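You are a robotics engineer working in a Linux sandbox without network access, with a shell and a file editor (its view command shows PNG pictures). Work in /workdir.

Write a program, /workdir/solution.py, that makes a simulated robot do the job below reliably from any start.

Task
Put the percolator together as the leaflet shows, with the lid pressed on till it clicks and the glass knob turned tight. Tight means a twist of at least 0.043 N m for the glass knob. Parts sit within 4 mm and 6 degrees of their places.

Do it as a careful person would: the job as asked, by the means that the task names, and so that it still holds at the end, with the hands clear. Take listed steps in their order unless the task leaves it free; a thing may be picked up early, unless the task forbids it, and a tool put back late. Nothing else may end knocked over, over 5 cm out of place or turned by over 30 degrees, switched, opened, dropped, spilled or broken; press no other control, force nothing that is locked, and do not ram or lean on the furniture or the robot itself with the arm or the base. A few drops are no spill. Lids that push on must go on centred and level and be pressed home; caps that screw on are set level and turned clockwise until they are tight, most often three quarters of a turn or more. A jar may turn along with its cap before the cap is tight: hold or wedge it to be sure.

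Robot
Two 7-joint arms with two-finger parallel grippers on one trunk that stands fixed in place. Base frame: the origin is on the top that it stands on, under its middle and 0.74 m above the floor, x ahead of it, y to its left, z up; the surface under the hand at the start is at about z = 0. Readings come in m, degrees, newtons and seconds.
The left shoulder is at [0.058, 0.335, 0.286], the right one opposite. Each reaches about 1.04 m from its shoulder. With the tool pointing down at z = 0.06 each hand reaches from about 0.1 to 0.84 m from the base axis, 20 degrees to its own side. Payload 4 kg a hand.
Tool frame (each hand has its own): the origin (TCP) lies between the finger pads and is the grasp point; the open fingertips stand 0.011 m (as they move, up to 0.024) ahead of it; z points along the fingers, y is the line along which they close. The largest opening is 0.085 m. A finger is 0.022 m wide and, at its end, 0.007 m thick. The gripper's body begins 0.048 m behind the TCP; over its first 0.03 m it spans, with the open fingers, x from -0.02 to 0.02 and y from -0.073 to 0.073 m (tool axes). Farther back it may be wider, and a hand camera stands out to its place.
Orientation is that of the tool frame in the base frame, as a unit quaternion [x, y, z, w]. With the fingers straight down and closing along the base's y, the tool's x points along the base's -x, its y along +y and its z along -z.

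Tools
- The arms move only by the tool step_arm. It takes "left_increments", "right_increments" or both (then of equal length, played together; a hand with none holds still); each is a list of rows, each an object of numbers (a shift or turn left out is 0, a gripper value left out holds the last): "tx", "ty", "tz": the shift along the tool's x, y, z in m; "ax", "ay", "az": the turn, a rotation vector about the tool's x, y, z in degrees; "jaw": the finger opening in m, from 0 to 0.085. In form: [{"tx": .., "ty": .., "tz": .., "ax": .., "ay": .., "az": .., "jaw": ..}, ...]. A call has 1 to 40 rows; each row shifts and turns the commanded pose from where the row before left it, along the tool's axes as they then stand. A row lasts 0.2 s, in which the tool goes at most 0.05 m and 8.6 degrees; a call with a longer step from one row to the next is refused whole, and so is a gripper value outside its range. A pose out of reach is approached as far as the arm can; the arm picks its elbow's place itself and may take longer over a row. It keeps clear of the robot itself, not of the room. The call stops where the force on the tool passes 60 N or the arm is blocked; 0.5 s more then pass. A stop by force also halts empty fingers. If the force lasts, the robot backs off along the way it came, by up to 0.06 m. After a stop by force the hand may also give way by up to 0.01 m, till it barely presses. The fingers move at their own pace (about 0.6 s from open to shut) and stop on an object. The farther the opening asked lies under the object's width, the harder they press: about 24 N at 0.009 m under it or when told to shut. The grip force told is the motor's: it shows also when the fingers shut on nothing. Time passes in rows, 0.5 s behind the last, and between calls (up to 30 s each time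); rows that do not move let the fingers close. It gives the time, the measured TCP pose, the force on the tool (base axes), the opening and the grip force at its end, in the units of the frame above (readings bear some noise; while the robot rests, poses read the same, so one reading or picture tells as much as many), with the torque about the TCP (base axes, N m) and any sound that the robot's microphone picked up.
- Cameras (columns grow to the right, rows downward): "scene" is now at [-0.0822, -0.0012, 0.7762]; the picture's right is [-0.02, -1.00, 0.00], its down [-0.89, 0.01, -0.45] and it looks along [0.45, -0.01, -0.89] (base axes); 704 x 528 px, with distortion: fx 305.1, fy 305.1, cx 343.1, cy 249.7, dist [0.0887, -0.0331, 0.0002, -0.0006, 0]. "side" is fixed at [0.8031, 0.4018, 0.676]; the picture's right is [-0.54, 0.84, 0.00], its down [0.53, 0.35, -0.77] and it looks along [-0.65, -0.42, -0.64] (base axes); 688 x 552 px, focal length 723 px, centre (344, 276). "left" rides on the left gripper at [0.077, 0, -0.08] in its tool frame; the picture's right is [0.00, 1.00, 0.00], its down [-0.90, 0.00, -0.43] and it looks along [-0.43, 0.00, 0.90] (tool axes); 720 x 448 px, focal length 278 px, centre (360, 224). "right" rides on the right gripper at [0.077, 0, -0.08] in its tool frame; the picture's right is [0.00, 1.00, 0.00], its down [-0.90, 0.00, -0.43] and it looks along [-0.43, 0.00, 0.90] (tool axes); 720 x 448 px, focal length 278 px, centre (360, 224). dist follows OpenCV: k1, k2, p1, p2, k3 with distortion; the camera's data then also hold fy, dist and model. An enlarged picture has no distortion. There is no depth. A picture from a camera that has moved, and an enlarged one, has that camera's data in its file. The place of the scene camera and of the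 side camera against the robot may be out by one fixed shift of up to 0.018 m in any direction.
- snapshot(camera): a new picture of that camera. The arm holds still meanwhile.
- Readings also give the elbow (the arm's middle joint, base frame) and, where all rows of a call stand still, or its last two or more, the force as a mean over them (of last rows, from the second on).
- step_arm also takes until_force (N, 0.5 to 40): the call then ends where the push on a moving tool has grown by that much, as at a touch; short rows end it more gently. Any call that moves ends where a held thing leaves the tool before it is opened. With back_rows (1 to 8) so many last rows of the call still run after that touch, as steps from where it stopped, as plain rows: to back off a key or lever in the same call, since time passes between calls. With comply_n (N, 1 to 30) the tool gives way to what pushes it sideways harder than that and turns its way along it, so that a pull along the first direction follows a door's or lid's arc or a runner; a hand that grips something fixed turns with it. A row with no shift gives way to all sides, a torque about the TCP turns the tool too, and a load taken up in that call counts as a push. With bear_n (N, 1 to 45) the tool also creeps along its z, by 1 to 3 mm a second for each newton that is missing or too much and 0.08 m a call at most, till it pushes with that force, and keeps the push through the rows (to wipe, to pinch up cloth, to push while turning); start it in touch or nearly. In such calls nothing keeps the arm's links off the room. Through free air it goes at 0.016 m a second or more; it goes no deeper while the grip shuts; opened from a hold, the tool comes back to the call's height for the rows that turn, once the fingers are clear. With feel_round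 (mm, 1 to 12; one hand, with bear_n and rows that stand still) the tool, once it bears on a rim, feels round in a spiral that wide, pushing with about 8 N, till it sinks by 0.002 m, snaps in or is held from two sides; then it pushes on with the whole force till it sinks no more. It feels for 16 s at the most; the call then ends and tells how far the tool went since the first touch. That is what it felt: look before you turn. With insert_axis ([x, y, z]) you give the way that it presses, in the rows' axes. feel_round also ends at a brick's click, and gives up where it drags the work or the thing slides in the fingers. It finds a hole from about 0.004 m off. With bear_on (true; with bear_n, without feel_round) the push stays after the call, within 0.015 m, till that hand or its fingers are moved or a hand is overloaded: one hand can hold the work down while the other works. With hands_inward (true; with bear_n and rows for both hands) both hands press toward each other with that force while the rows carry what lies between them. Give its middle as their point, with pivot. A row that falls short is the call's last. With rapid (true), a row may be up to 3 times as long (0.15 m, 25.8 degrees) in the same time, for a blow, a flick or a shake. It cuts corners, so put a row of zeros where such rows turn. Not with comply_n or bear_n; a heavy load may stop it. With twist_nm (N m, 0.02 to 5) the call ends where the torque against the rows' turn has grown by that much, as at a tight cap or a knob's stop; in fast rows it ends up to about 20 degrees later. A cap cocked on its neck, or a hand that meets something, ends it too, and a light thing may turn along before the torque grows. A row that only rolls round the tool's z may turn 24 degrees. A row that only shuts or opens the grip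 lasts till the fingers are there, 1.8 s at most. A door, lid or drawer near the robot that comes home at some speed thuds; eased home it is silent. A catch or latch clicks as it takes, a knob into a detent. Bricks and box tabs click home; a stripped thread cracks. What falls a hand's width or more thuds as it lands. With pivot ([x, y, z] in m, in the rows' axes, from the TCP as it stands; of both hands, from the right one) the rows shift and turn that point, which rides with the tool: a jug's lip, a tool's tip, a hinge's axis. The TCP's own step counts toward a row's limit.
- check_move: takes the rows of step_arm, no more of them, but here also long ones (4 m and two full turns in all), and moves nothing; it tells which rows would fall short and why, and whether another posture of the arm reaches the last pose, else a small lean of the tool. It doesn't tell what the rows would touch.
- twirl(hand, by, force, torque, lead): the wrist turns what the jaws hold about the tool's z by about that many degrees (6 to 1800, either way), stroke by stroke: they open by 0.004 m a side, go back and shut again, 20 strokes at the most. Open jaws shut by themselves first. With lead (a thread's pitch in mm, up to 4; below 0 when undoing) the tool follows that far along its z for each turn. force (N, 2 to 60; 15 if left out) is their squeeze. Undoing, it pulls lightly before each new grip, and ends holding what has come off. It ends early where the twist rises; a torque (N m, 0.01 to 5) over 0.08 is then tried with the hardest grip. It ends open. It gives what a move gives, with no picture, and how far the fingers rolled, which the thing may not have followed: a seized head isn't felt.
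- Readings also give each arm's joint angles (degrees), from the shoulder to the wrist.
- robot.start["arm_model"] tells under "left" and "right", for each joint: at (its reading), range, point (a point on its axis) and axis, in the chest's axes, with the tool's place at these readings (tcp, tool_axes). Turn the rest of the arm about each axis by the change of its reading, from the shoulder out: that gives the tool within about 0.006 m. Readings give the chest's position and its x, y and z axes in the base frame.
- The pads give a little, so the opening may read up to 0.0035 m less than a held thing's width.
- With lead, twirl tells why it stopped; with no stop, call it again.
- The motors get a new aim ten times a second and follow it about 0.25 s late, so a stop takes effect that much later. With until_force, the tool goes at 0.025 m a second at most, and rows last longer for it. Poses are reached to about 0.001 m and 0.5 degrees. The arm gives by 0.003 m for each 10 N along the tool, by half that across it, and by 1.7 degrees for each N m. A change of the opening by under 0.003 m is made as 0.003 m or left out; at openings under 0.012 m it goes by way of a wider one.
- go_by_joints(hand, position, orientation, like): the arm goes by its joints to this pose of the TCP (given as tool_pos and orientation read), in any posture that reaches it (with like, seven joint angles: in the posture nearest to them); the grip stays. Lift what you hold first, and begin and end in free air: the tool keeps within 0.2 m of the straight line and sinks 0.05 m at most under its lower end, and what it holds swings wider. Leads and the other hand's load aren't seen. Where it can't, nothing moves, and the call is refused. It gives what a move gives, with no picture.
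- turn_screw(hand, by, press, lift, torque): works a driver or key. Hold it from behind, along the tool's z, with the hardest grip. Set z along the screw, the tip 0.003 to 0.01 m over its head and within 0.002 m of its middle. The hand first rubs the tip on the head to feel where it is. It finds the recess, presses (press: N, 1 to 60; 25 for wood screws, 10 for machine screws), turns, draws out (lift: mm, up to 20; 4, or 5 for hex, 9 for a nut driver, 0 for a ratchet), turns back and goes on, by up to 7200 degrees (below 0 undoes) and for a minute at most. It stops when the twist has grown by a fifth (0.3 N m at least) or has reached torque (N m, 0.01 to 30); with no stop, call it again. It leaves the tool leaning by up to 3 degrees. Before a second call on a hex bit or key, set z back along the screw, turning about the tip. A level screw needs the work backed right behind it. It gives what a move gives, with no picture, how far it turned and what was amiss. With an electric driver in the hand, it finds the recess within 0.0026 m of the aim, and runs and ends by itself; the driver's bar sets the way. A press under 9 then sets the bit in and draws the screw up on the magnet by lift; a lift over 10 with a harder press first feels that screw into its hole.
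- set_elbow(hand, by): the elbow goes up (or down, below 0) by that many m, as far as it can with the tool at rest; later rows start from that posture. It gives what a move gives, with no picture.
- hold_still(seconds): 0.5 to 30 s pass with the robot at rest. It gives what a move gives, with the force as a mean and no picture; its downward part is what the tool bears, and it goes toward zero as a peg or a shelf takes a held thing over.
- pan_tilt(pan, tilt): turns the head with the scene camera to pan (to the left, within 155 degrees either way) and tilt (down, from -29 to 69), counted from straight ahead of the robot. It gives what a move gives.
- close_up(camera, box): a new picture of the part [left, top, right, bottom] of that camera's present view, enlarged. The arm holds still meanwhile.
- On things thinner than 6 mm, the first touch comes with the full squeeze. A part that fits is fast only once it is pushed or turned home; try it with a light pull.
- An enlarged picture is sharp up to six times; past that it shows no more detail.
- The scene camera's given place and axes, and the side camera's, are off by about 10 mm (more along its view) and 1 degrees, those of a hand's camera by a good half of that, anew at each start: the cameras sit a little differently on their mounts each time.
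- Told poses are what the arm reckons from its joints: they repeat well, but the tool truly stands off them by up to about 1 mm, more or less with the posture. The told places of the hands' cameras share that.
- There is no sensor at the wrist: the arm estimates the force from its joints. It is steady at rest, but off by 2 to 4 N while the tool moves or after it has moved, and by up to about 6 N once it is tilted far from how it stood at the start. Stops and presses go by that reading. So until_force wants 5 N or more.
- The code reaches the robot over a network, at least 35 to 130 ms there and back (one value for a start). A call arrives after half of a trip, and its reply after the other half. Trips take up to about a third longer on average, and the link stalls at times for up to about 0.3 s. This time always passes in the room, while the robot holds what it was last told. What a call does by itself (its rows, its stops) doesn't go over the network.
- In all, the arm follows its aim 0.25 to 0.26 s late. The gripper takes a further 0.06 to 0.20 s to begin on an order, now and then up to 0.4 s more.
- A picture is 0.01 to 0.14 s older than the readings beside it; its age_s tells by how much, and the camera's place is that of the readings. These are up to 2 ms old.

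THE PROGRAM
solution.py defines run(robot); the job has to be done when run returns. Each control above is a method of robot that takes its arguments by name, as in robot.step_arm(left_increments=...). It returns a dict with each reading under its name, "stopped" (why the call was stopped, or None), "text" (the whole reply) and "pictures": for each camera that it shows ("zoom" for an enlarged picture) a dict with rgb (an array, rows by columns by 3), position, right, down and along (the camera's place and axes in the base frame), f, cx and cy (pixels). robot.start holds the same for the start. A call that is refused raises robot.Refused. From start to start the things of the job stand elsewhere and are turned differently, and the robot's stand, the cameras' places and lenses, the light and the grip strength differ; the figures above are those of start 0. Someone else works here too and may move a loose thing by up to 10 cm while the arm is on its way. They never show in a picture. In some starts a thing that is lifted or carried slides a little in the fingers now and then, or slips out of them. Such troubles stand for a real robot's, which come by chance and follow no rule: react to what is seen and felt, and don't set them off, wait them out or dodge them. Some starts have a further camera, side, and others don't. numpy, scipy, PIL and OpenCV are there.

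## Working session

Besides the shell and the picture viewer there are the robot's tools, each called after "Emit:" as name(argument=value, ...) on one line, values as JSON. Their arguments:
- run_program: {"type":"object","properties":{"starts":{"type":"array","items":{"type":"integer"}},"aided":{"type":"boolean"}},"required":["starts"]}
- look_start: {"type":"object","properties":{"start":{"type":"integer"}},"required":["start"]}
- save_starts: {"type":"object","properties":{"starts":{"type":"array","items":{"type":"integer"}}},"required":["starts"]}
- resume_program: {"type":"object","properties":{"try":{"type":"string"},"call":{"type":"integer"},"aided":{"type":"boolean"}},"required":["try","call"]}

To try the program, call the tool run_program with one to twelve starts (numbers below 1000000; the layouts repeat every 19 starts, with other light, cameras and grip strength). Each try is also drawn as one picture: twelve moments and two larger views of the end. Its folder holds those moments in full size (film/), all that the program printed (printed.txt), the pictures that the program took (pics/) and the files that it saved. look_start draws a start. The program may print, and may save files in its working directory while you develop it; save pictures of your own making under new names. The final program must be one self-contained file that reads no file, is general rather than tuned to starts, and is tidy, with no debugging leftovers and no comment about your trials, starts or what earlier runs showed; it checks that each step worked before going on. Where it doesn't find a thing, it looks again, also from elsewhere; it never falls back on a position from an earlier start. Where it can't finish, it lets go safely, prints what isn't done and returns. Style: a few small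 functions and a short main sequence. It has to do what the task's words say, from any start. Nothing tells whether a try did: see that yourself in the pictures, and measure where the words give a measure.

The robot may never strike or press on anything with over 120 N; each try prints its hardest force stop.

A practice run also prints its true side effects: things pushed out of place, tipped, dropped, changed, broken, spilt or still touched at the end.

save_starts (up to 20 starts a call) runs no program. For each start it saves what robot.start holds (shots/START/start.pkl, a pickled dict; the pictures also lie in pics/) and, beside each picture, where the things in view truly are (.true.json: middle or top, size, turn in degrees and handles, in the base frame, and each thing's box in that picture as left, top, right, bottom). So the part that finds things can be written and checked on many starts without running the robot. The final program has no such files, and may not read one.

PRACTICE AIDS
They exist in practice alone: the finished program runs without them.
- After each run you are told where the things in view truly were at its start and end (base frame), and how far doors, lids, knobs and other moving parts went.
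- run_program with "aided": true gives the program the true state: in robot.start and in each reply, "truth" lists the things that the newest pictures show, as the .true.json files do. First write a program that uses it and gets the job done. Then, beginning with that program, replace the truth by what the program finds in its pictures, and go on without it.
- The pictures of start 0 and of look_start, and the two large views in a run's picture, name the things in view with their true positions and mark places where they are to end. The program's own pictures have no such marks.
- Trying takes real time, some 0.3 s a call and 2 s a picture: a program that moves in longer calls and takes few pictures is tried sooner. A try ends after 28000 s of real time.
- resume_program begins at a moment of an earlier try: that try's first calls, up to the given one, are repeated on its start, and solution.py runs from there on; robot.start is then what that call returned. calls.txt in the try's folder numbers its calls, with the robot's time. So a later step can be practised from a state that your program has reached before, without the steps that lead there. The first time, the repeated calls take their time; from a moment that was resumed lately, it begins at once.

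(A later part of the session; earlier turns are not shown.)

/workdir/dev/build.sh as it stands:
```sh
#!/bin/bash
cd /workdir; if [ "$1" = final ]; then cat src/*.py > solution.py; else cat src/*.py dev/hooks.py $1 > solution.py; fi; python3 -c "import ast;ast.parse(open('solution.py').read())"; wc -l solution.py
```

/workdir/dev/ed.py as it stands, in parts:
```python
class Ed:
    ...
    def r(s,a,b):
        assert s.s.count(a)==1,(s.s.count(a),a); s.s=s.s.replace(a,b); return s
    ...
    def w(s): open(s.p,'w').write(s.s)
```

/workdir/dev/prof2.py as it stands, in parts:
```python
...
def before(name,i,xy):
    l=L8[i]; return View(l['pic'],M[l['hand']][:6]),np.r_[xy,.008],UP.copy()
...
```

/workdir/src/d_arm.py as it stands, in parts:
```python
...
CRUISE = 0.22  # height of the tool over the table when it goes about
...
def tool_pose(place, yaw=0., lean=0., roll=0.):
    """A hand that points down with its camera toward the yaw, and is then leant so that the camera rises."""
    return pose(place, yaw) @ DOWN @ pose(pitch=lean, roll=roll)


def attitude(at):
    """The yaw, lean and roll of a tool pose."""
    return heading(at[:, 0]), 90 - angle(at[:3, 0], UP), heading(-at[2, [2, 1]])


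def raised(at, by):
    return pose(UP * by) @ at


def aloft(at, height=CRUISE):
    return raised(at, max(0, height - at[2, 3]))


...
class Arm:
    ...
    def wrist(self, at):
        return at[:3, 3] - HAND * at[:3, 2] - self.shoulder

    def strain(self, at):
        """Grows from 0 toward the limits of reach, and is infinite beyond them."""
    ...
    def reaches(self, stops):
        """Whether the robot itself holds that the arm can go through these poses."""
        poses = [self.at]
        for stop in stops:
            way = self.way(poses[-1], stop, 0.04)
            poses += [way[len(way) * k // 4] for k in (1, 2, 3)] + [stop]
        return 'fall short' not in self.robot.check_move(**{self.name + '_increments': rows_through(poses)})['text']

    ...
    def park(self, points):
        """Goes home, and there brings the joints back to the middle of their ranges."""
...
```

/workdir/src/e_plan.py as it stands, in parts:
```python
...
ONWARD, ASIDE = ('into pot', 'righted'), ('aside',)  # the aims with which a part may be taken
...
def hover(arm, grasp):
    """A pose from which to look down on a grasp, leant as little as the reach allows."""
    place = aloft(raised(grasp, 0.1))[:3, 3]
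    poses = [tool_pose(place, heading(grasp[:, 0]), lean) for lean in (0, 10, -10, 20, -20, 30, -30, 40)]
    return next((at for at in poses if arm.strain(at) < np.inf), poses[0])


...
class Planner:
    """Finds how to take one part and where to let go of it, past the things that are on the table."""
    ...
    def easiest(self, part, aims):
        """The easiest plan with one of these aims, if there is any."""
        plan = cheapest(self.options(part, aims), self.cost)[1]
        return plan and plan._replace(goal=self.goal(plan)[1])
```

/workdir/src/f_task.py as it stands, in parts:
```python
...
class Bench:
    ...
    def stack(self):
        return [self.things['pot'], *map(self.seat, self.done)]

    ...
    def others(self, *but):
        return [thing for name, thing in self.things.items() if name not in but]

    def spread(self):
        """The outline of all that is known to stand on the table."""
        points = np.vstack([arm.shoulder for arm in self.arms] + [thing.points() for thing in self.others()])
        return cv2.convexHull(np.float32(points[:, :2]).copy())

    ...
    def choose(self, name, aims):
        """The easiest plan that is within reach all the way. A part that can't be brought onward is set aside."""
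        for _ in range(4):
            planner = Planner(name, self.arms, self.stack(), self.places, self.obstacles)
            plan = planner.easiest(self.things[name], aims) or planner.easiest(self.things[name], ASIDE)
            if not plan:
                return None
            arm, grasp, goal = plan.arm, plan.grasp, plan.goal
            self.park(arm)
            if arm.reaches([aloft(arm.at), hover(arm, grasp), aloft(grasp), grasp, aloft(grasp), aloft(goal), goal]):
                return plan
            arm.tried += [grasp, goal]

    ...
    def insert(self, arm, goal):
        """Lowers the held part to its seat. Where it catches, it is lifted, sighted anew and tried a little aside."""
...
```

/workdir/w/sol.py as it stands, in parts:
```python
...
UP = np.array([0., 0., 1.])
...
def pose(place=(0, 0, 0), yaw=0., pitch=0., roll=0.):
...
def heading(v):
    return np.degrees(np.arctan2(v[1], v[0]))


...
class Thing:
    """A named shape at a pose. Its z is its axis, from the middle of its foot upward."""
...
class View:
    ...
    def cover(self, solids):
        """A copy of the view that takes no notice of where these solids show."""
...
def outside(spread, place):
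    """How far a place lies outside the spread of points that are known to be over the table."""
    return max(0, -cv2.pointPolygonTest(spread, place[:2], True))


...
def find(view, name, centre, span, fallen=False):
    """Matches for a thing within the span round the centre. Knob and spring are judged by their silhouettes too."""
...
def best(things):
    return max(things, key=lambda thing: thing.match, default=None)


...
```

View /workdir/w/a.png

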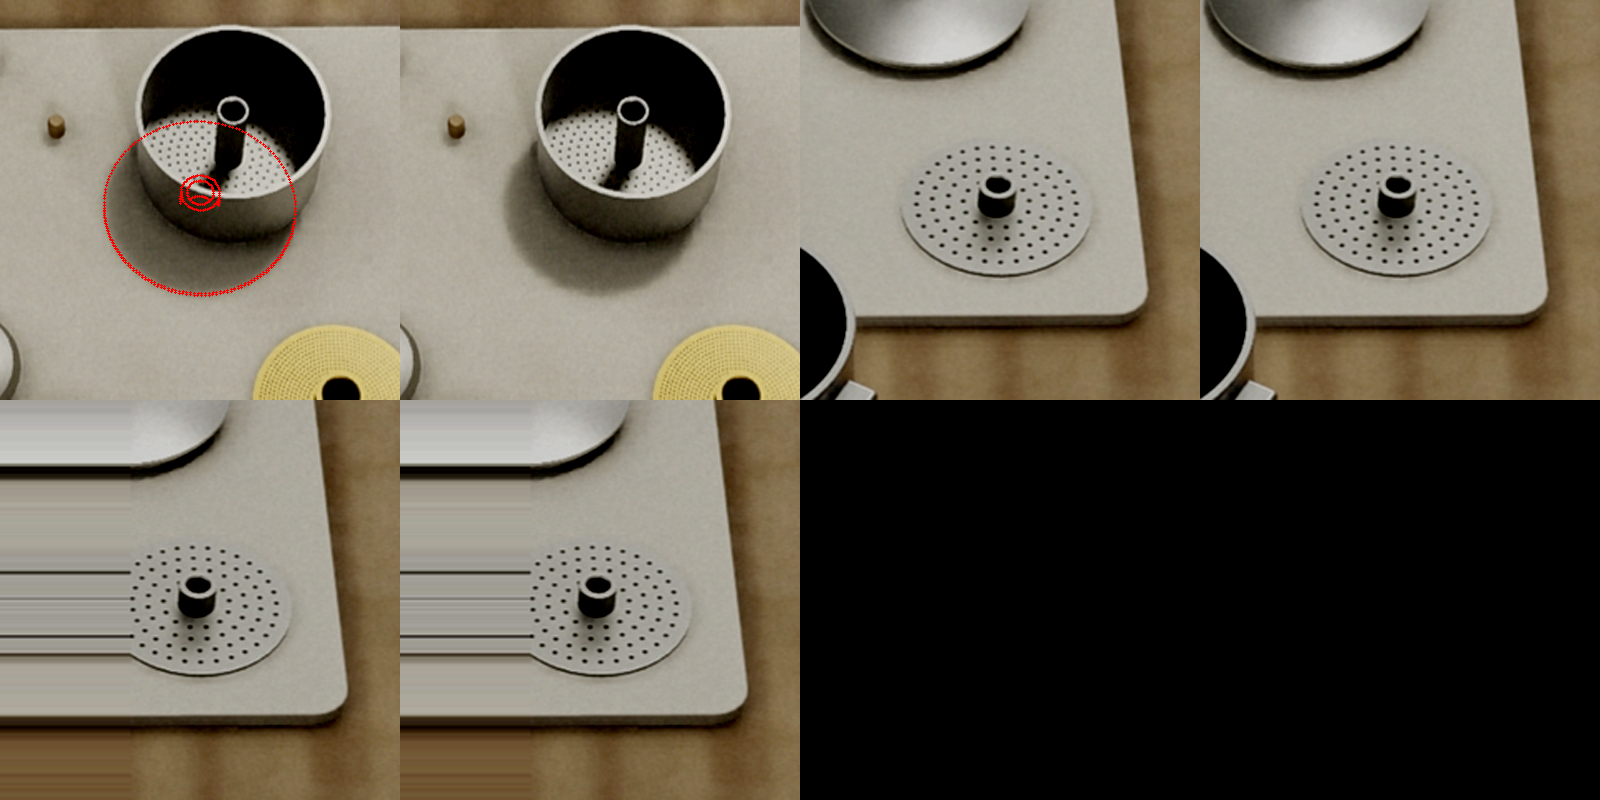

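```bash
cd /workdir; export OMP_NUM_THREADS=1 OPENBLAS_NUM_THREADS=1; cat > w/e1.py <<'E'
import sys; sys.path.insert(0,'dev')
from ed import Ed
Ed('src/d_arm.py').r('''    def way(self, start, goal, stride):''','''    def above(self, at, height=CRUISE):
        """The pose raised to this height, and on the way up leant less if that eases the wrist."""
        (yaw, lean, roll), place = attitude(at), aloft(at, height)[:3, 3]
        less = min(np.linspace(0, lean * min(1, 5 * (place[2] - at[2, 3])), 4),
                   key=lambda less: 0.3 * abs(less) + self.strain(tool_pose(place, yaw, lean - less, roll)))
        return tool_pose(place, yaw, lean - less, roll)

    def way(self, start, goal, stride):''').r('''            return aloft(self.at, height), aloft(goal, height)''','''            return self.above(self.at, height), self.above(goal, height)''').w()
Ed('src/e_plan.py').r('''    place = aloft(raised(grasp, 0.1))[:3, 3]
    poses = [tool_pose(place, heading(grasp[:, 0]), lean) for lean in (0, 10, -10, 20, -20, 30, -30, 40)]
''','''    back = pose(-UP * max(0.1, CRUISE - grasp[2, 3]))
    poses = [aloft(tool_pose(grasp[:3, 3], heading(grasp[:, 0]), lean) @ back) for lean in (0, 10, -10, 20, -20, 30, -30)]
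''').w()
Ed('src/f_task.py').r('''    def pick_out(self, name, sights, fallen):
        """The best match for a thing in these views, away from what is known to be something else."""
        found = best(Thing(name, thing.at, thing.match - 2 * max(0, outside(self.spread(), thing.middle) - 0.18))
                     for view, centre, span in sights
                     for thing in find(view.cover(self.others()), name, centre, span, fallen)
                     if all(norm(thing.middle - place) > 0.02 for place in self.mistaken))
''','''    def doubt(self, place):
        """What speaks against a match here: the place may be off the table, is taken, or has misled before."""
        taken = any(norm((place - other.middle)[:2]) < other.radius for other in self.others('leaflet', 'fittings'))
        misled = sum(norm(place - other) < 0.02 for other in self.mistaken)
        return 2 * max(0, outside(self.spread(), place) - 0.18) + 0.3 * taken + 0.2 * misled

    def pick_out(self, name, sights, fallen):
        """The best match for a thing in these views, away from what is known to be something else."""
        found = best(Thing(name, thing.at, thing.match - self.doubt(thing.middle)) for view, centre, span in sights
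                     for thing in find(view.cover(self.others()), name, centre, span, fallen))
''').r('''        for _ in range(4):
            planner = Planner(name, self.arms, self.stack(), self.places, self.obstacles)
            plan = planner.easiest(self.things[name], aims) or planner.easiest(self.things[name], ASIDE)
            if not plan:
                return None
            arm, grasp, goal = plan.arm, plan.grasp, plan.goal
            self.park(arm)
            if arm.reaches([aloft(arm.at), hover(arm, grasp), aloft(grasp), grasp, aloft(grasp), aloft(goal), goal]):
                return plan
            arm.tried += [grasp, goal]
''','''        for aims in [aims] * 3 + [ASIDE] * 2:
            planner = Planner(name, self.arms, self.stack(), self.places, self.obstacles)
            plan = planner.easiest(self.things[name], aims) or planner.easiest(self.things[name], ASIDE)
            if not plan:
                return None
            arm, grasp, goal = plan.arm, plan.grasp, plan.goal
            self.park(arm)
            over = arm.above(grasp)
            if arm.reaches([arm.above(arm.at), hover(arm, grasp), over, grasp, over, arm.above(goal), goal]):
                return plan
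            arm.tried += [grasp, goal]
''').w()
E
python3 w/e1.py; sed -i 's/for aims in \[aims\] \* 3 + \[ASIDE\] \* 2:/for wanted in [aims] * 3 + [ASIDE] * 2:/; s/plan = planner.easiest(self.things\[name\], aims) or/plan = planner.easiest(self.things[name], wanted) or/' src/f_task.py; awk 'length>120' src/*.py; cd dev; (python3 t_plan.py "range(19)" > ../w/plan_new.txt 2>&1 &) ; python3 t_re.py 027_start63 51 125 | tail -5; sleep 100; cat ../w/plan_new.txt
```

```text
    poses = [aloft(tool_pose(grasp[:3, 3], heading(grasp[:, 0]), lean) @ back) for lean in (0, 10, -10, 20, -20, 30, -30)]
[(37, [0.2, -0.35]), (42, [0.25, -0.35]), (46, [0.3, -0.35]), (48, [0.35, -0.35]), (53, [0.4, -0.35]), (23, [0.2, -0.3]), (27, [0.25, -0.3]), (30, [0.3, -0.3]), (34, [0.35, -0.3]), (38, [0.4, -0.3]), (41, [0.45, -0.3]), (45, [0.5, -0.3]), (52, [0.55, -0.3]), (57, [0.6, -0.3]), (21, [0.2, -0.25]), (19, [0.25, -0.25]), (18, [0.3, -0.25]), (18, [0.35, -0.25]), (20, [0.4, -0.25]), (25, [0.45, -0.25]), (28, [0.5, -0.25]), (33, [0.55, -0.25]), (41, [0.6, -0.25]), (47, [0.65, -0.25]), (52, [0.7, -0.25]), (55, [0.75, -0.25]), (65, [1.05, -0.25]), (25, [0.4, -0.2]), (16, [0.45, -0.2]), (15, [0.5, -0.2]), (16, [0.55, -0.2]), (20, [0.6, -0.2]), (44, [0.65, -0.2]), (58, [1.05, -0.2]), (68, [1.1, -0.2]), (14, [0.45, -0.15]), (14, [0.5, -0.15]), (15, [0.55, -0.15]), (17, [0.6, -0.15]), (60, [1.0, -0.15]), (53, [1.05, -0.15]), (63, [1.1, -0.15]), (47, [0.25, -0.1]), (14, [0.45, -0.1]), (55, [1.0, -0.1]), (49, [1.05, -0.1]), (61, [1.1, -0.1]), (44, [0.25, -0.05]), (32, [0.45, -0.05]), (34, [0.75, -0.05]), (55, [1.0, -0.05]), (49, [1.05, -0.05]), (60, [1.1, -0.05]), (10, [0.2, -0.0]), (31, [0.25, -0.0]), (33, [0.45, -0.0]), (34, [0.5, -0.0]), (45, [0.55, -0.0]), (59, [1.0, -0.0]), (51, [1.05, -0.0]),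 (62, [1.1, -0.0]), (29, [0.45, 0.05]), (26, [0.5, 0.05]), (32, [0.55, 0.05]), (64, [1.0, 0.05]), (55, [1.05, 0.05]), (65, [1.1, 0.05]), (25, [0.45, 0.1]), (24, [0.5, 0.1]), (27, [0.55, 0.1]), (59, [1.05, 0.1]), (27, [0.25, 0.15]), (40, [0.75, 0.15]), (24, [0.8, 0.15]), (36, [0.85, 0.15]), (54, [0.9, 0.15]), (64, [1.05, 0.15]), (17, [0.2, 0.2]), (37, [0.25, 0.2]), (44, [0.85, 0.2]), (62, [0.9, 0.2]), (19, [0.2, 0.25]), (31, [0.25, 0.25]), (53, [0.5, 0.25]), (26, [0.2, 0.3]), (44, [0.25, 0.3]), (37, [0.2, 0.35]), (34, [0.25, 0.35])]
{'leaflet': ([0.5, 0.27], 0.0), 'pot': ([0.53, 0.02], 0.0), 'fittings': ([0.53, 0.02], 0.0), 'basket': ([0.31, -0.05], 0.0), 'lid': ([0.86, -0.07], 0.0), 'filter': ([0.19, -0.1], 0.0), 'spreader': ([0.29, -0.04], 0.0), 'knob': ([0.7, 0.16], 0.0), 'spring': ([0.36, 0.06], 0.0), 'stem': ([0.21, 0.1], 0.0)}
aside right [151. -21.   0.] [  0. -19.   0.] [ 0.6  -0.2   0.02] 0 24 24 19s
righted right [  0. -29.   0.] [ 0. 70. -0.] [ 0.6  -0.2   0.07] 0 0 0 1s
into pot right [15. -0.  0.] [30.  0. -0.] [0.53 0.02 0.08] 43 0 0 0s
 0 |ste l 0,-0 d0 |spr l 15,-0 d28 |bas r 75,-0 d0 |fil r 120,10 d24 |spr l -75,10 d-0 |lid r 0,-10 d0 |kno l 30,-20 d0 4s
 1 |ste l -15,-0 d-0 |spr l 15,-0 d28 |bas r 75,-0 d0 |fil r -45,-10 d28 |spr l -75,10 d0 |lid r 0,-8 d0 |kno l 30,-20 d0 4s
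 2 |ste l 15,-0 d0 |spr l -15,-0 d28 |bas l -15,-20 d4 |fil l 15,-10 d28 |spr l -45,-0 d0 |lid r 15,-0 d0 |kno l -75,-0 d0 4s
 3 |ste l -15,-0 d0 |spr r 60,-0 d28 |bas r 75,-0 d0 |fil l -0,-20 d26 |spr r 45,-0 d0 |lid r -15,-0 d0 |kno r -15,-30 d0 5s
 4 |ste l 0,-0 d0 |spr l 45,-0 d28 |bas l -30,-0 d0 |fil l -30,-0 d28 |spr l -75,-0 d0 |lid r 0,-0 d-0 |kno r -0,-20 d0 4s
 5 |ste l -15,-0 d0 |spr l -15,-0 d28 |bas r 75,-0 d0 |fil l -0,-20 d26 |spr r 30,-0 d0 |lid r 0,-8 d0 |kno r 30,-0 d0 7s
 6 |ste l -60,-0 d0 |spr l -45,-0 d28 |bas r 45,-0 d0 |fil l -75,-0 d28 |spr r 15,10 d0 |lid r 15,30 d0 |kno r 80,62 ->t90 [30. 30.] [ 0.56 -0.19  0.02] |kno r 30,50 d-0 9s
 7 |ste l 0,-0 d-0 |spr l 15,-0 d28 |bas l -15,-0 d0 |fil l -15,-20 d26 |spr r 15,-0 d0 |lid l -75,-2 d0 |kno l -120,10 d-0 4s
 8 |ste l -15,-0 d-0 |spr l -30,-0 d28 |bas l -45,-0 d0 |fil l -0,-10 d28 |spr l -75,-0 d0 |lid r 0,-7 d0 |kno r -0,-10 d-0 5s
 9 |ste l -15,-0 d0 |spr l -15,-0 d28 |bas r 75,-0 d0 |fil r 105,10 d24 |spr r 30,-0 d0 |lid l -75,-2 d0 |kno l 30,-20 d0 5s
10 |ste l 0,-0 d0 |spr r 90,-30 ->t0 [-30.  60.] [ 0.55 -0.3  -0.  ] |spr r 1,0 d28 |bas l -15,-0 d0 |fil l -0,-20 d26 |spr r 45,-0 d0 |lid r -0,-18 d-0 |kno r 135,60 ->t90 [-30. -30.] [ 0.26 -0.21  0.02] |kno l 150,-30 ->t0 [60. 60.] [0.3  0.25 0.  ] |kno l -24,-10 d-0 31s
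11 |ste l -30,-0 d0 |spr l -30,-0 d28 |bas r 60,-0 d0 |fil r 75,-0 d28 |spr r -60,-0 d0 |lid r -15,-6 d0 |kno r -15,-20 d0 6s
12 |ste l -15,-0 d0 |spr l -0,-10 d34 |bas r 75,-0 d0 |fil r 90,10 d24 |spr r 30,-0 d0 |lid r 0,-9 d-0 |kno r -15,-20 d0 3s
13 |ste l -45,-0 d-0 |spr r 45,-0 d28 |bas r 75,-0 d0 |fil r -30,-10 d28 |spr l -75,-0 d0 |lid r 0,-7 d-0 |kno r -15,-30 d0 4s
14 |ste r 60,-0 d0 |spr l -45,-0 d28 |bas l -30,-0 d0 |fil r 75,-0 d28 |spr r 15,-10 d0 |lid r -15,-0 d0 |kno r -15,-10 d0 4s
15 |ste l 0,-0 d-0 |spr l -15,-0 d28 |bas r 75,-0 d0 |fil l -0,-20 d26 |spr l -75,10 d0 |lid r -15,-8 d0 |kno r -15,-20 d0 3s
16 |ste l -15,-0 d-0 |spr l -30,-0 d28 |bas l -45,-0 d0 |fil r 75,-0 d28 |spr l -75,-0 d0 |lid r 15,-0 d0 |kno r -0,-20 d0 5s
17 |ste l 0,-0 d0 |spr l 105,-10 d34 |bas l -30,-0 d0 |fil l 15,-20 d26 |spr l -75,-0 d0 |lid r 0,-8 d0 |kno r -0,-20 d-0 8s
```

```bash
cd /workdir; export OMP_NUM_THREADS=1 OPENBLAS_NUM_THREADS=1; cat > w/e1.py <<'E'
import sys; sys.path.insert(0,'dev')
from ed import Ed
Ed('src/e_plan.py').r('''    back = pose(-UP * max(0.1, CRUISE - grasp[2, 3]))
    poses = [aloft(tool_pose(grasp[:3, 3], heading(grasp[:, 0]), lean) @ back) for lean in (0, 10, -10, 20, -20, 30, -30)]
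''','''    yaw, back = heading(grasp[:, 0]), pose(-UP * max(0.1, CRUISE - grasp[2, 3]))
    poses = [aloft(tool_pose(grasp[:3, 3], yaw, lean) @ back) for lean in (0, 10, -10, 20, -20, 30, -30)]
''').w()
E
python3 w/e1.py; cd dev; tail -1 ../w/plan_new.txt; timeout 550 python3 t_mc.py "range(30)" fallen stem | cut -c1-200; cat sabotage.py
```

```text
18 |ste l 15,-0 d-0 |spr l 0,-0 d28 |bas l -15,-20 d4 |fil l 15,-20 d26 |spr r 45,-0 d0 |lid r 15,-0 d0 |kno l -75,10 d-0 4s
0 L0 stem [0.32 0.26] t99 h15 |l 15,-29 ste b0->t0 [0.5  0.35] |l 3,0 d-0 4s
1 L1 stem [0.44 0.25] t99 h-166 |r 14,59 ste b2->t0 [ 0.55 -0.3 ] |r -2,-0 d0 4s
2 L2 stem [0.42 0.48] t99 h-67 |l 113,59 ste b2->t0 [0.4  0.35] |l 5,-0 d-0 3s
3 L3 stem [0.39 0.29] t99 h-72 |l -72,-29 ste b1->t0 [ 0.25 -0.25] |l -71,0 d0 4s
4 L4 stem [0.45 0.29] t99 h-9 |l -9,-39 ste b1->t0 [0.5 0.3] |l -7,0 d0 2s
5 L5 stem [0.4  0.19] t99 h-174 |l 6,-21 ste b1->t99 [ 0.24 -0.06] |r 120,-29 ste b1->t0 [ 0.2 -0. ] |l -73,-0 d0 17s
6 L6 stem [0.15 0.05] t99 h133 |r 133,-9 ste b2->t99 [ 0.49 -0.24] |r 30,-29 ste b1->t0 [ 0.55 -0.2 ] |r 14,-0 d0 19s
7 L7 stem [0.38 0.37] t99 h-46 |l -46,-29 ste b0->t0 [0.2  0.05] |l -67,-0 d0 3s
8 L8 stem [0.36 0.32] t99 h115 |l 115,-39 ste b0->t0 [0.4 0.3] |l -7,-0 d0 3s
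9 L9 stem [0.42 0.22] t99 h-143 |l 37,59 ste b2->t0 [0.2  0.05] |l -56,-0 d0 6s
10 L10 stem [0.45 0.33] t99 h-62 |l -62,-29 ste b1->t0 [ 0.4  -0.25] |r 11,-0 d0 2s
11 L11 stem [0.46 0.24] t99 h-143 |l 37,69 ste b2->t0 [ 0.2 -0. ] |r 62,-0 d0 5s
12 L12 stem [0.37 0.37] t99 h68 |l 68,-39 ste b0->t0 [0.2  0.05] |l -67,0 d-0 4s
13 L13 stem [0.38 0.06] t99 h-68 |l -68,21 ste b1->t99 [0.35 0.37] |l 90,59 ste b2->t0 [0.35 0.3 ] |l -8,-0 d0 15s
14 L14 stem [0.22 0.01] t99 h23 |l -157,59 d0 0s
15 L15 stem [0.4  0.35] t99 h53 |l 53,-39 ste b0->t0 [ 0.5 -0.3] |r 3,0 d0 2s
16 L16 stem [0.42 0.17] t99 h16 |l 16,-39 ste b0->t0 [0.5 0.2] |l -24,0 d0 3s
17 L17 stem [0.38 0.31] t99 h-159 |l 21,-11 ste b1->t99 [0.16 0.04] |r 60,-39 ste b2->t0 [ 0.2 -0. ] |l -73,-0 d-0 29s
18 L18 stem [0.3  0.47] t99 h101 |l 101,-39 ste b0->t0 [0.5  0.35] |l 4,0 d-0 2s
19 L0 stem [0.28 0.35] t99 h99 |l 99,-39 ste b0->t0 [0.5  0.35] |l 3,-0 d-0 2s
20 L1 stem [0.34 0.31] t99 h44 |l 44,-39 ste b0->t0 [0.45 0.35] |l 6,0 d-0 3s
21 L2 stem [0.44 0.33] t99 h-104 |l -104,-39 ste b1->t0 [0.4  0.35] |l -5,0 d0 3s
22 L3 stem [0.39 0.19] t99 h19 |l 19,-39 ste b0->t0 [0.45 0.25] |l -18,-0 d0 3s
23 L4 stem [0.44 0.37] t99 h-53 |l -53,-39 ste b1->t0 [0.5 0.3] |l 3,-0 d-0 2s
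24 L5 stem [0.4  0.24] t99 h-93 |l -93,-9 ste b2->t99 [0.16 0.06] |r 120,69 ste b2->t0 [ 0.2 -0. ] |l -67,0 d0 55s
25 L6 stem [0.24 0.11] t99 h78 |r 78,1 ste b2->t99 [ 0.49 -0.24] |r 30,-29 ste b1->t0 [ 0.55 -0.2 ] |r 8,-0 d0 19s
26 L7 stem [0.41 0.37] t99 h123 |l 123,-39 ste b0->t0 [0.2  0.05] |l -69,-0 d0 3s
27 L8 stem [0.37 0.32] t99 h-76 |l -76,-39 ste b1->t0 [0.4 0.3] |l -4,-0 d-0 6s
28 L9 stem [0.43 0.19] t99 h-84 |l -84,-39 ste b2->t0 [ 0.45 -0.3 ] |r 5,-0 d0 5s
29 L10 stem [0.46 0.37] t99 h-173 |l 7,9 ste b0->t99 [ 0.44 -0.31] |r 120,-29 ste b0->t0 [ 0.4  -0.25] |r 11,-0 d0 12s


# ==== practice only: let go of parts while tilted, to exercise the recovery ====
import os as _os
_start=int(_os.getcwd().split('start')[-1]) if 'start' in _os.getcwd() else 0
_rng=np.random.default_rng(_start)
_todo=[{'stem':(0.03,35),'filter':(0.14,60)},{'spring':(0.1,20),'basket':(0.07,65)},{'stem':(0.1,15),'knob':(0.1,40)},{'spring':(0.15,0),'basket':(0.14,40),'spreader':(0.15,0),'knob':(0.15,0)}][_start%4]
_pick=Bench.pick
def _p(s,name,aims):
    plan=_pick(s,name,aims)
    if plan and name in _todo:
        up,lean=_todo.pop(name); arm=plan.arm
        arm.go(raised(arm.at,max(up,0.16)))
        goal=tool_pose(arm.at[:3,3]+[0.05,0,0],heading(arm.at[:3,3]-arm.shoulder),lean)
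        with suppress(OutOfReach):
            arm.go(goal); arm.lower(raised(goal,up-max(up,0.16)))
        arm.lost=arm.held.moved(arm.at); arm.jaw(0.085); arm.step([{}]*5); arm.tried=[]
        raise Trouble(f'TEST: dropped the {name}')
    return plan
Bench.pick=_p
```

```bash
cd /workdir; dev/build.sh
```

```text
1506 solution.py
```

Emit:
run_program(starts=[63,100,101,102,103,104,105,106], aided=true)

```text
start 63: the program ran to its end; ended at 1153 s after 716 calls; force stops 0; side effects: none; picture: runs/028_start63/film.png
truly, at the start (base frame, m): percolator pot middle [0.526, 0.01, 0.065], turned -121.0 degrees; pump stem middle [0.211, 0.066, 0.079], turned -38.0 degrees; basket spring middle [0.361, 0.059, 0.017], turned -42.0 degrees; coffee basket middle [0.309, -0.053, 0.033], turned -13.0 degrees; filter disc middle [0.193, -0.095, 0.016], turned 0.0 degrees; spreader plate middle [0.715, -0.098, 0.015], turned 0.0 degrees; percolator lid middle [0.853, -0.068, 0.022], turned 41.0 degrees; glass knob middle [0.706, 0.161, 0.018], turned 33.0 degrees; percolator leaflet middle [0.504, 0.269, 0.133], turned 1.0 degrees; percolator parts board middle [0.255, -0.04, 0.01], turned 0.0 degrees
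truly, at the end (base frame, m): percolator pot middle [0.528, 0.016, 0.065], turned -135.0 degrees; pump stem middle [0.54, 0.028, 0.075], turned -33.0 degrees; basket spring middle [0.54, 0.028, 0.057], turned 13.0 degrees; coffee basket middle [0.541, 0.028, 0.091], turned -21.0 degrees; filter disc middle [0.541, 0.027, 0.078], turned -69.0 degrees; spreader plate middle [0.541, 0.028, 0.123], turned -2.0 degrees; percolator lid middle [0.54, 0.028, 0.136], turned 30.0 degrees; glass knob middle [0.54, 0.028, 0.158], turned -153.0 degrees; percolator leaflet middle [0.501, 0.269, 0.133], turned 0.0 degrees
the stem left the fingers
the left arm met something
no hand can take the knob as it lies
no hand can take the knob as it lies
no hand can take the knob as it lies
the knob is nowhere to be seen
no hand can take the knob as it lies
no hand can take the knob as it lies
the knob is not where it was seen
the knob is nowhere to be seen
The percolator is together.

start 100: the program ran to its end; ended at 548 s after 372 calls; force stops 0; side effects: none; picture: runs/028_start100/film.png
truly, at the start (base frame, m): percolator pot middle [0.349, 0.035, 0.065], turned -97.0 degrees; pump stem middle [0.366, 0.277, 0.079], turned 76.0 degrees; basket spring middle [0.33, 0.205, 0.017], turned -44.0 degrees; coffee basket middle [0.261, 0.22, 0.033], turned -92.0 degrees; filter disc middle [0.265, 0.342, 0.016], turned -92.0 degrees; spreader plate middle [0.283, -0.142, 0.015], turned 50.0 degrees; percolator lid middle [0.305, -0.361, 0.021], turned 132.0 degrees; glass knob middle [0.424, -0.183, 0.024], turned -169.0 degrees; percolator leaflet middle [0.622, -0.005, 0.133], turned -90.0 degrees; percolator parts board middle [0.318, 0.279,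 0.01], turned -92.0 degrees; percolator lid board middle [0.31, -0.225, 0.004], turned -90.0 degrees
truly, at the end (base frame, m): percolator pot middle [0.345, 0.039, 0.065], turned -114.0 degrees; pump stem middle [0.353, 0.055, 0.075], turned 46.0 degrees; basket spring middle [0.352, 0.056, 0.057], turned -152.0 degrees; coffee basket middle [0.353, 0.055, 0.091], turned -117.0 degrees; filter disc middle [0.352, 0.055, 0.078], turned 160.0 degrees; spreader plate middle [0.353, 0.055, 0.123], turned 63.0 degrees; percolator lid middle [0.353, 0.055, 0.136], turned -173.0 degrees; glass knob middle [0.353, 0.055, 0.158], turned -142.0 degrees; percolator parts board middle [0.318, 0.279, 0.01], turned -92.0 degrees; percolator lid board middle [0.31, -0.225, 0.004], turned -90.0 degrees
The percolator is together.

start 101: the program ran to its end; ended at 848 s after 512 calls; force stops 0; side effects: none; picture: runs/028_start101/film.png
truly, at the start (base frame, m): percolator pot middle [0.526, 0.01, 0.065], turned -121.0 degrees; pump stem middle [0.211, 0.066, 0.079], turned -38.0 degrees; basket spring middle [0.361, 0.059, 0.017], turned -42.0 degrees; coffee basket middle [0.309, -0.053, 0.033], turned -13.0 degrees; filter disc middle [0.193, -0.095, 0.016], turned 0.0 degrees; spreader plate middle [0.715, -0.098, 0.015], turned 0.0 degrees; percolator lid middle [0.853, -0.068, 0.022], turned 41.0 degrees; glass knob middle [0.706, 0.161, 0.018], turned 33.0 degrees; percolator leaflet middle [0.504, 0.269, 0.133], turned 1.0 degrees; percolator parts board middle [0.255, -0.04, 0.01], turned 0.0 degrees
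truly, at the end (base frame, m): percolator pot middle [0.528, 0.017, 0.065], turned -136.0 degrees; pump stem middle [0.54, 0.03, 0.075], turned -33.0 degrees; basket spring middle [0.54, 0.03, 0.057], turned -34.0 degrees; coffee basket middle [0.54, 0.029, 0.091], turned -26.0 degrees; filter disc middle [0.541, 0.029, 0.078], turned -62.0 degrees; spreader plate middle [0.54, 0.029, 0.123], turned -5.0 degrees; percolator lid middle [0.54, 0.029, 0.135], turned 32.0 degrees; glass knob middle [0.54, 0.029, 0.157], turned -107.0 degrees; percolator leaflet middle [0.506, 0.293, 0.133], turned 6.0 degrees
the fingers missed the spring
the basket left the fingers
the right arm fell short
the right arm fell short
The percolator is together.

start 102: the program ran to its end; ended at 540 s after 367 calls; force stops 0; side effects: none; picture: runs/028_start102/film.png
truly, at the start (base frame, m): percolator pot middle [0.352, -0.01, 0.065], turned -97.0 degrees; pump stem middle [0.373, 0.307, 0.079], turned -90.0 degrees; basket spring middle [0.361, 0.246, 0.017], turned 167.0 degrees; coffee basket middle [0.296, 0.159, 0.033], turned -18.0 degrees; filter disc middle [0.256, 0.308, 0.016], turned -90.0 degrees; spreader plate middle [0.371, -0.186, 0.015], turned -4.0 degrees; percolator lid middle [0.201, -0.152, 0.019], turned 91.0 degrees; glass knob middle [0.215, -0.317, 0.024], turned -166.0 degrees; percolator leaflet middle [0.587, 0.062, 0.133], turned -100.0 degrees; percolator parts board middle [0.311, 0.247, 0.01], turned -90.0 degrees; percolator lid board middle [0.31, -0.275, 0.004], turned -90.0 degrees
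truly, at the end (base frame, m): percolator pot middle [0.349, -0.009, 0.065], turned -114.0 degrees; pump stem middle [0.355, 0.008, 0.075], turned -161.0 degrees; basket spring middle [0.355, 0.007, 0.057], turned 85.0 degrees; coffee basket middle [0.355, 0.008, 0.091], turned -105.0 degrees; filter disc middle [0.355, 0.007, 0.078], turned 167.0 degrees; spreader plate middle [0.355, 0.008, 0.123], turned 6.0 degrees; percolator lid middle [0.355, 0.007, 0.136], turned 85.0 degrees; glass knob middle [0.355, 0.007, 0.158], turned -123.0 degrees; percolator lid board middle [0.31, -0.275, 0.004], turned -90.0 degrees; percolator parts board middle [0.311, 0.247, 0.01], turned -90.0 degrees
The percolator is together.

start 103: the program ran to its end; ended at 652 s after 404 calls; force stops 0; side effects: none; picture: runs/028_start103/film.png
truly, at the start (base frame, m): percolator pot middle [0.305, -0.03, 0.065], turned -166.0 degrees; pump stem middle [0.41, 0.235, 0.079], turned 137.0 degrees; basket spring middle [0.418, 0.158, 0.017], turned -102.0 degrees; coffee basket middle [0.281, 0.145, 0.033], turned 94.0 degrees; filter disc middle [0.271, 0.31, 0.016], turned -96.0 degrees; spreader plate middle [0.263, -0.186, 0.015], turned -7.0 degrees; percolator lid middle [0.438, -0.37, 0.02], turned 93.0 degrees; glass knob middle [0.296, -0.326, 0.024], turned 99.0 degrees; percolator leaflet middle [0.621, 0.014, 0.133], turned -90.0 degrees; percolator parts board middle [0.32, 0.243, 0.01], turned -96.0 degrees; percolator lid board middle [0.32, -0.275, 0.004], turned -79.0 degrees
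truly, at the end (base frame, m): percolator pot middle [0.306, -0.024, 0.065], turned 178.0 degrees; pump stem middle [0.324, -0.024, 0.075], turned 44.0 degrees; basket spring middle [0.323, -0.023, 0.057], turned -88.0 degrees; coffee basket middle [0.324, -0.024, 0.091], turned 124.0 degrees; filter disc middle [0.324, -0.024, 0.078], turned -116.0 degrees; spreader plate middle [0.324, -0.023, 0.123], turned 45.0 degrees; percolator lid middle [0.323, -0.024, 0.136], turned 119.0 degrees; glass knob middle [0.323, -0.024, 0.158], turned 146.0 degrees; percolator lid board middle [0.32, -0.275, 0.004], turned -79.0 degrees; percolator parts board middle [0.32, 0.243, 0.01], turned -96.0 degrees
the stem left the fingers
the stem is not where it was seen
The percolator is together.

start 104: the program ran to its end; ended at 578 s after 375 calls; force stops 0; side effects: none; picture: runs/028_start104/film.png
truly, at the start (base frame, m): percolator pot middle [0.343, -0.025, 0.065], turned 81.0 degrees; pump stem middle [0.374, 0.269, 0.079], turned 127.0 degrees; basket spring middle [0.305, 0.125, 0.017], turned -16.0 degrees; coffee basket middle [0.224, 0.17, 0.033], turned -135.0 degrees; filter disc middle [0.223, 0.302, 0.016], turned 148.0 degrees; spreader plate middle [0.31, -0.21, 0.015], turned -9.0 degrees; percolator lid middle [0.143, -0.166, 0.019], turned 147.0 degrees; glass knob middle [0.176, -0.314, 0.024], turned 114.0 degrees; percolator leaflet middle [0.559, -0.012, 0.133], turned -92.0 degrees; percolator parts board middle [0.263, 0.251, 0.01], turned -93.0 degrees
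truly, at the end (base frame, m): percolator pot middle [0.35, -0.028, 0.065], turned 65.0 degrees; pump stem middle [0.344, -0.043, 0.075], turned 55.0 degrees; basket spring middle [0.344, -0.042, 0.057], turned -105.0 degrees; coffee basket middle [0.345, -0.043, 0.091], turned -163.0 degrees; filter disc middle [0.345, -0.043, 0.078], turned 108.0 degrees; spreader plate middle [0.344, -0.043, 0.123], turned -1.0 degrees; percolator lid middle [0.343, -0.044, 0.136], turned 151.0 degrees; glass knob middle [0.343, -0.044, 0.158], turned 7.0 degrees; lid middle [0.1, 0.71, 0.27], turned 90.0 degrees; percolator lid board middle [0.257, -0.281, 0.004], turned -92.0 degrees; water bottle middle [0.1, 0.71, 0.167], turned 90.0 degrees; percolator parts board middle [0.263, 0.251, 0.01], turned -93.0 degrees
the stem left the fingers
The percolator is together.

start 105: the program ran to its end; ended at 717 s after 431 calls; force stops 0; side effects: none; picture: runs/028_start105/film.png
truly, at the start (base frame, m): percolator pot middle [0.351, 0.041, 0.065], turned -1.0 degrees; pump stem middle [0.39, 0.343, 0.079], turned -77.0 degrees; basket spring middle [0.288, 0.15, 0.007], turned -177.0 degrees; coffee basket middle [0.418, 0.207, 0.033], turned -149.0 degrees; filter disc middle [0.255, 0.357, 0.016], turned -90.0 degrees; spreader plate middle [0.296, -0.123, 0.015], turned -148.0 degrees; percolator lid middle [0.243, -0.352, 0.021], turned -161.0 degrees; glass knob middle [0.171, -0.044, 0.016], turned 82.0 degrees; percolator leaflet middle [0.609, 0.03, 0.133], turned -88.0 degrees; percolator parts board middle [0.31, 0.295, 0.01], turned -90.0 degrees; percolator lid board middle [0.309, -0.214, 0.004], turned -87.0 degrees
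truly, at the end (base frame, m): percolator pot middle [0.351, 0.037, 0.065], turned -17.0 degrees; pump stem middle [0.334, 0.041, 0.075], turned -129.0 degrees; basket spring middle [0.334, 0.042, 0.057], turned 76.0 degrees; coffee basket middle [0.335, 0.041, 0.091], turned -174.0 degrees; filter disc middle [0.335, 0.041, 0.078], turned -136.0 degrees; spreader plate middle [0.335, 0.041, 0.123], turned -176.0 degrees; percolator lid middle [0.335, 0.042, 0.136], turned -103.0 degrees; glass knob middle [0.335, 0.042, 0.158], turned 25.0 degrees; percolator parts board middle [0.31, 0.295, 0.01], turned -90.0 degrees; percolator lid board middle [0.309, -0.214, 0.004], turned -87.0 degrees
The percolator is together.

start 106: the program ran to its end; ended at 571 s after 385 calls; force stops 0; side effects: none; picture: runs/028_start106/film.png
truly, at the start (base frame, m): percolator pot middle [0.35, -0.075, 0.065], turned 19.0 degrees; pump stem middle [0.411, 0.182, 0.079], turned 94.0 degrees; basket spring middle [0.375, 0.116, 0.017], turned -112.0 degrees; coffee basket middle [0.278, 0.114, 0.033], turned -146.0 degrees; filter disc middle [0.253, 0.223, 0.016], turned -89.0 degrees; spreader plate middle [0.337, -0.218, 0.015], turned 92.0 degrees; percolator lid middle [0.416, -0.459, 0.019], turned -146.0 degrees; glass knob middle [0.246, -0.366, 0.024], turned 163.0 degrees; percolator leaflet middle [0.584, -0.001, 0.133], turned -89.0 degrees; percolator lid board middle [0.309, -0.327, 0.004], turned -89.0 degrees; percolator parts board middle [0.309, 0.162, 0.01], turned -89.0 degrees
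truly, at the end (base frame, m): percolator pot middle [0.35, -0.077, 0.065], turned 4.0 degrees; pump stem middle [0.334, -0.078, 0.075], turned 46.0 degrees; basket spring middle [0.333, -0.079, 0.057], turned -95.0 degrees; coffee basket middle [0.334, -0.079, 0.091], turned 160.0 degrees; filter disc middle [0.334, -0.078, 0.078], turned -147.0 degrees; spreader plate middle [0.333, -0.079, 0.123], turned -172.0 degrees; percolator lid middle [0.333, -0.078, 0.136], turned -114.0 degrees; glass knob middle [0.333, -0.078, 0.158], turned -169.0 degrees; percolator lid board middle [0.309, -0.327, 0.004], turned -89.0 degrees
the spreader has moved
The percolator is together.
```

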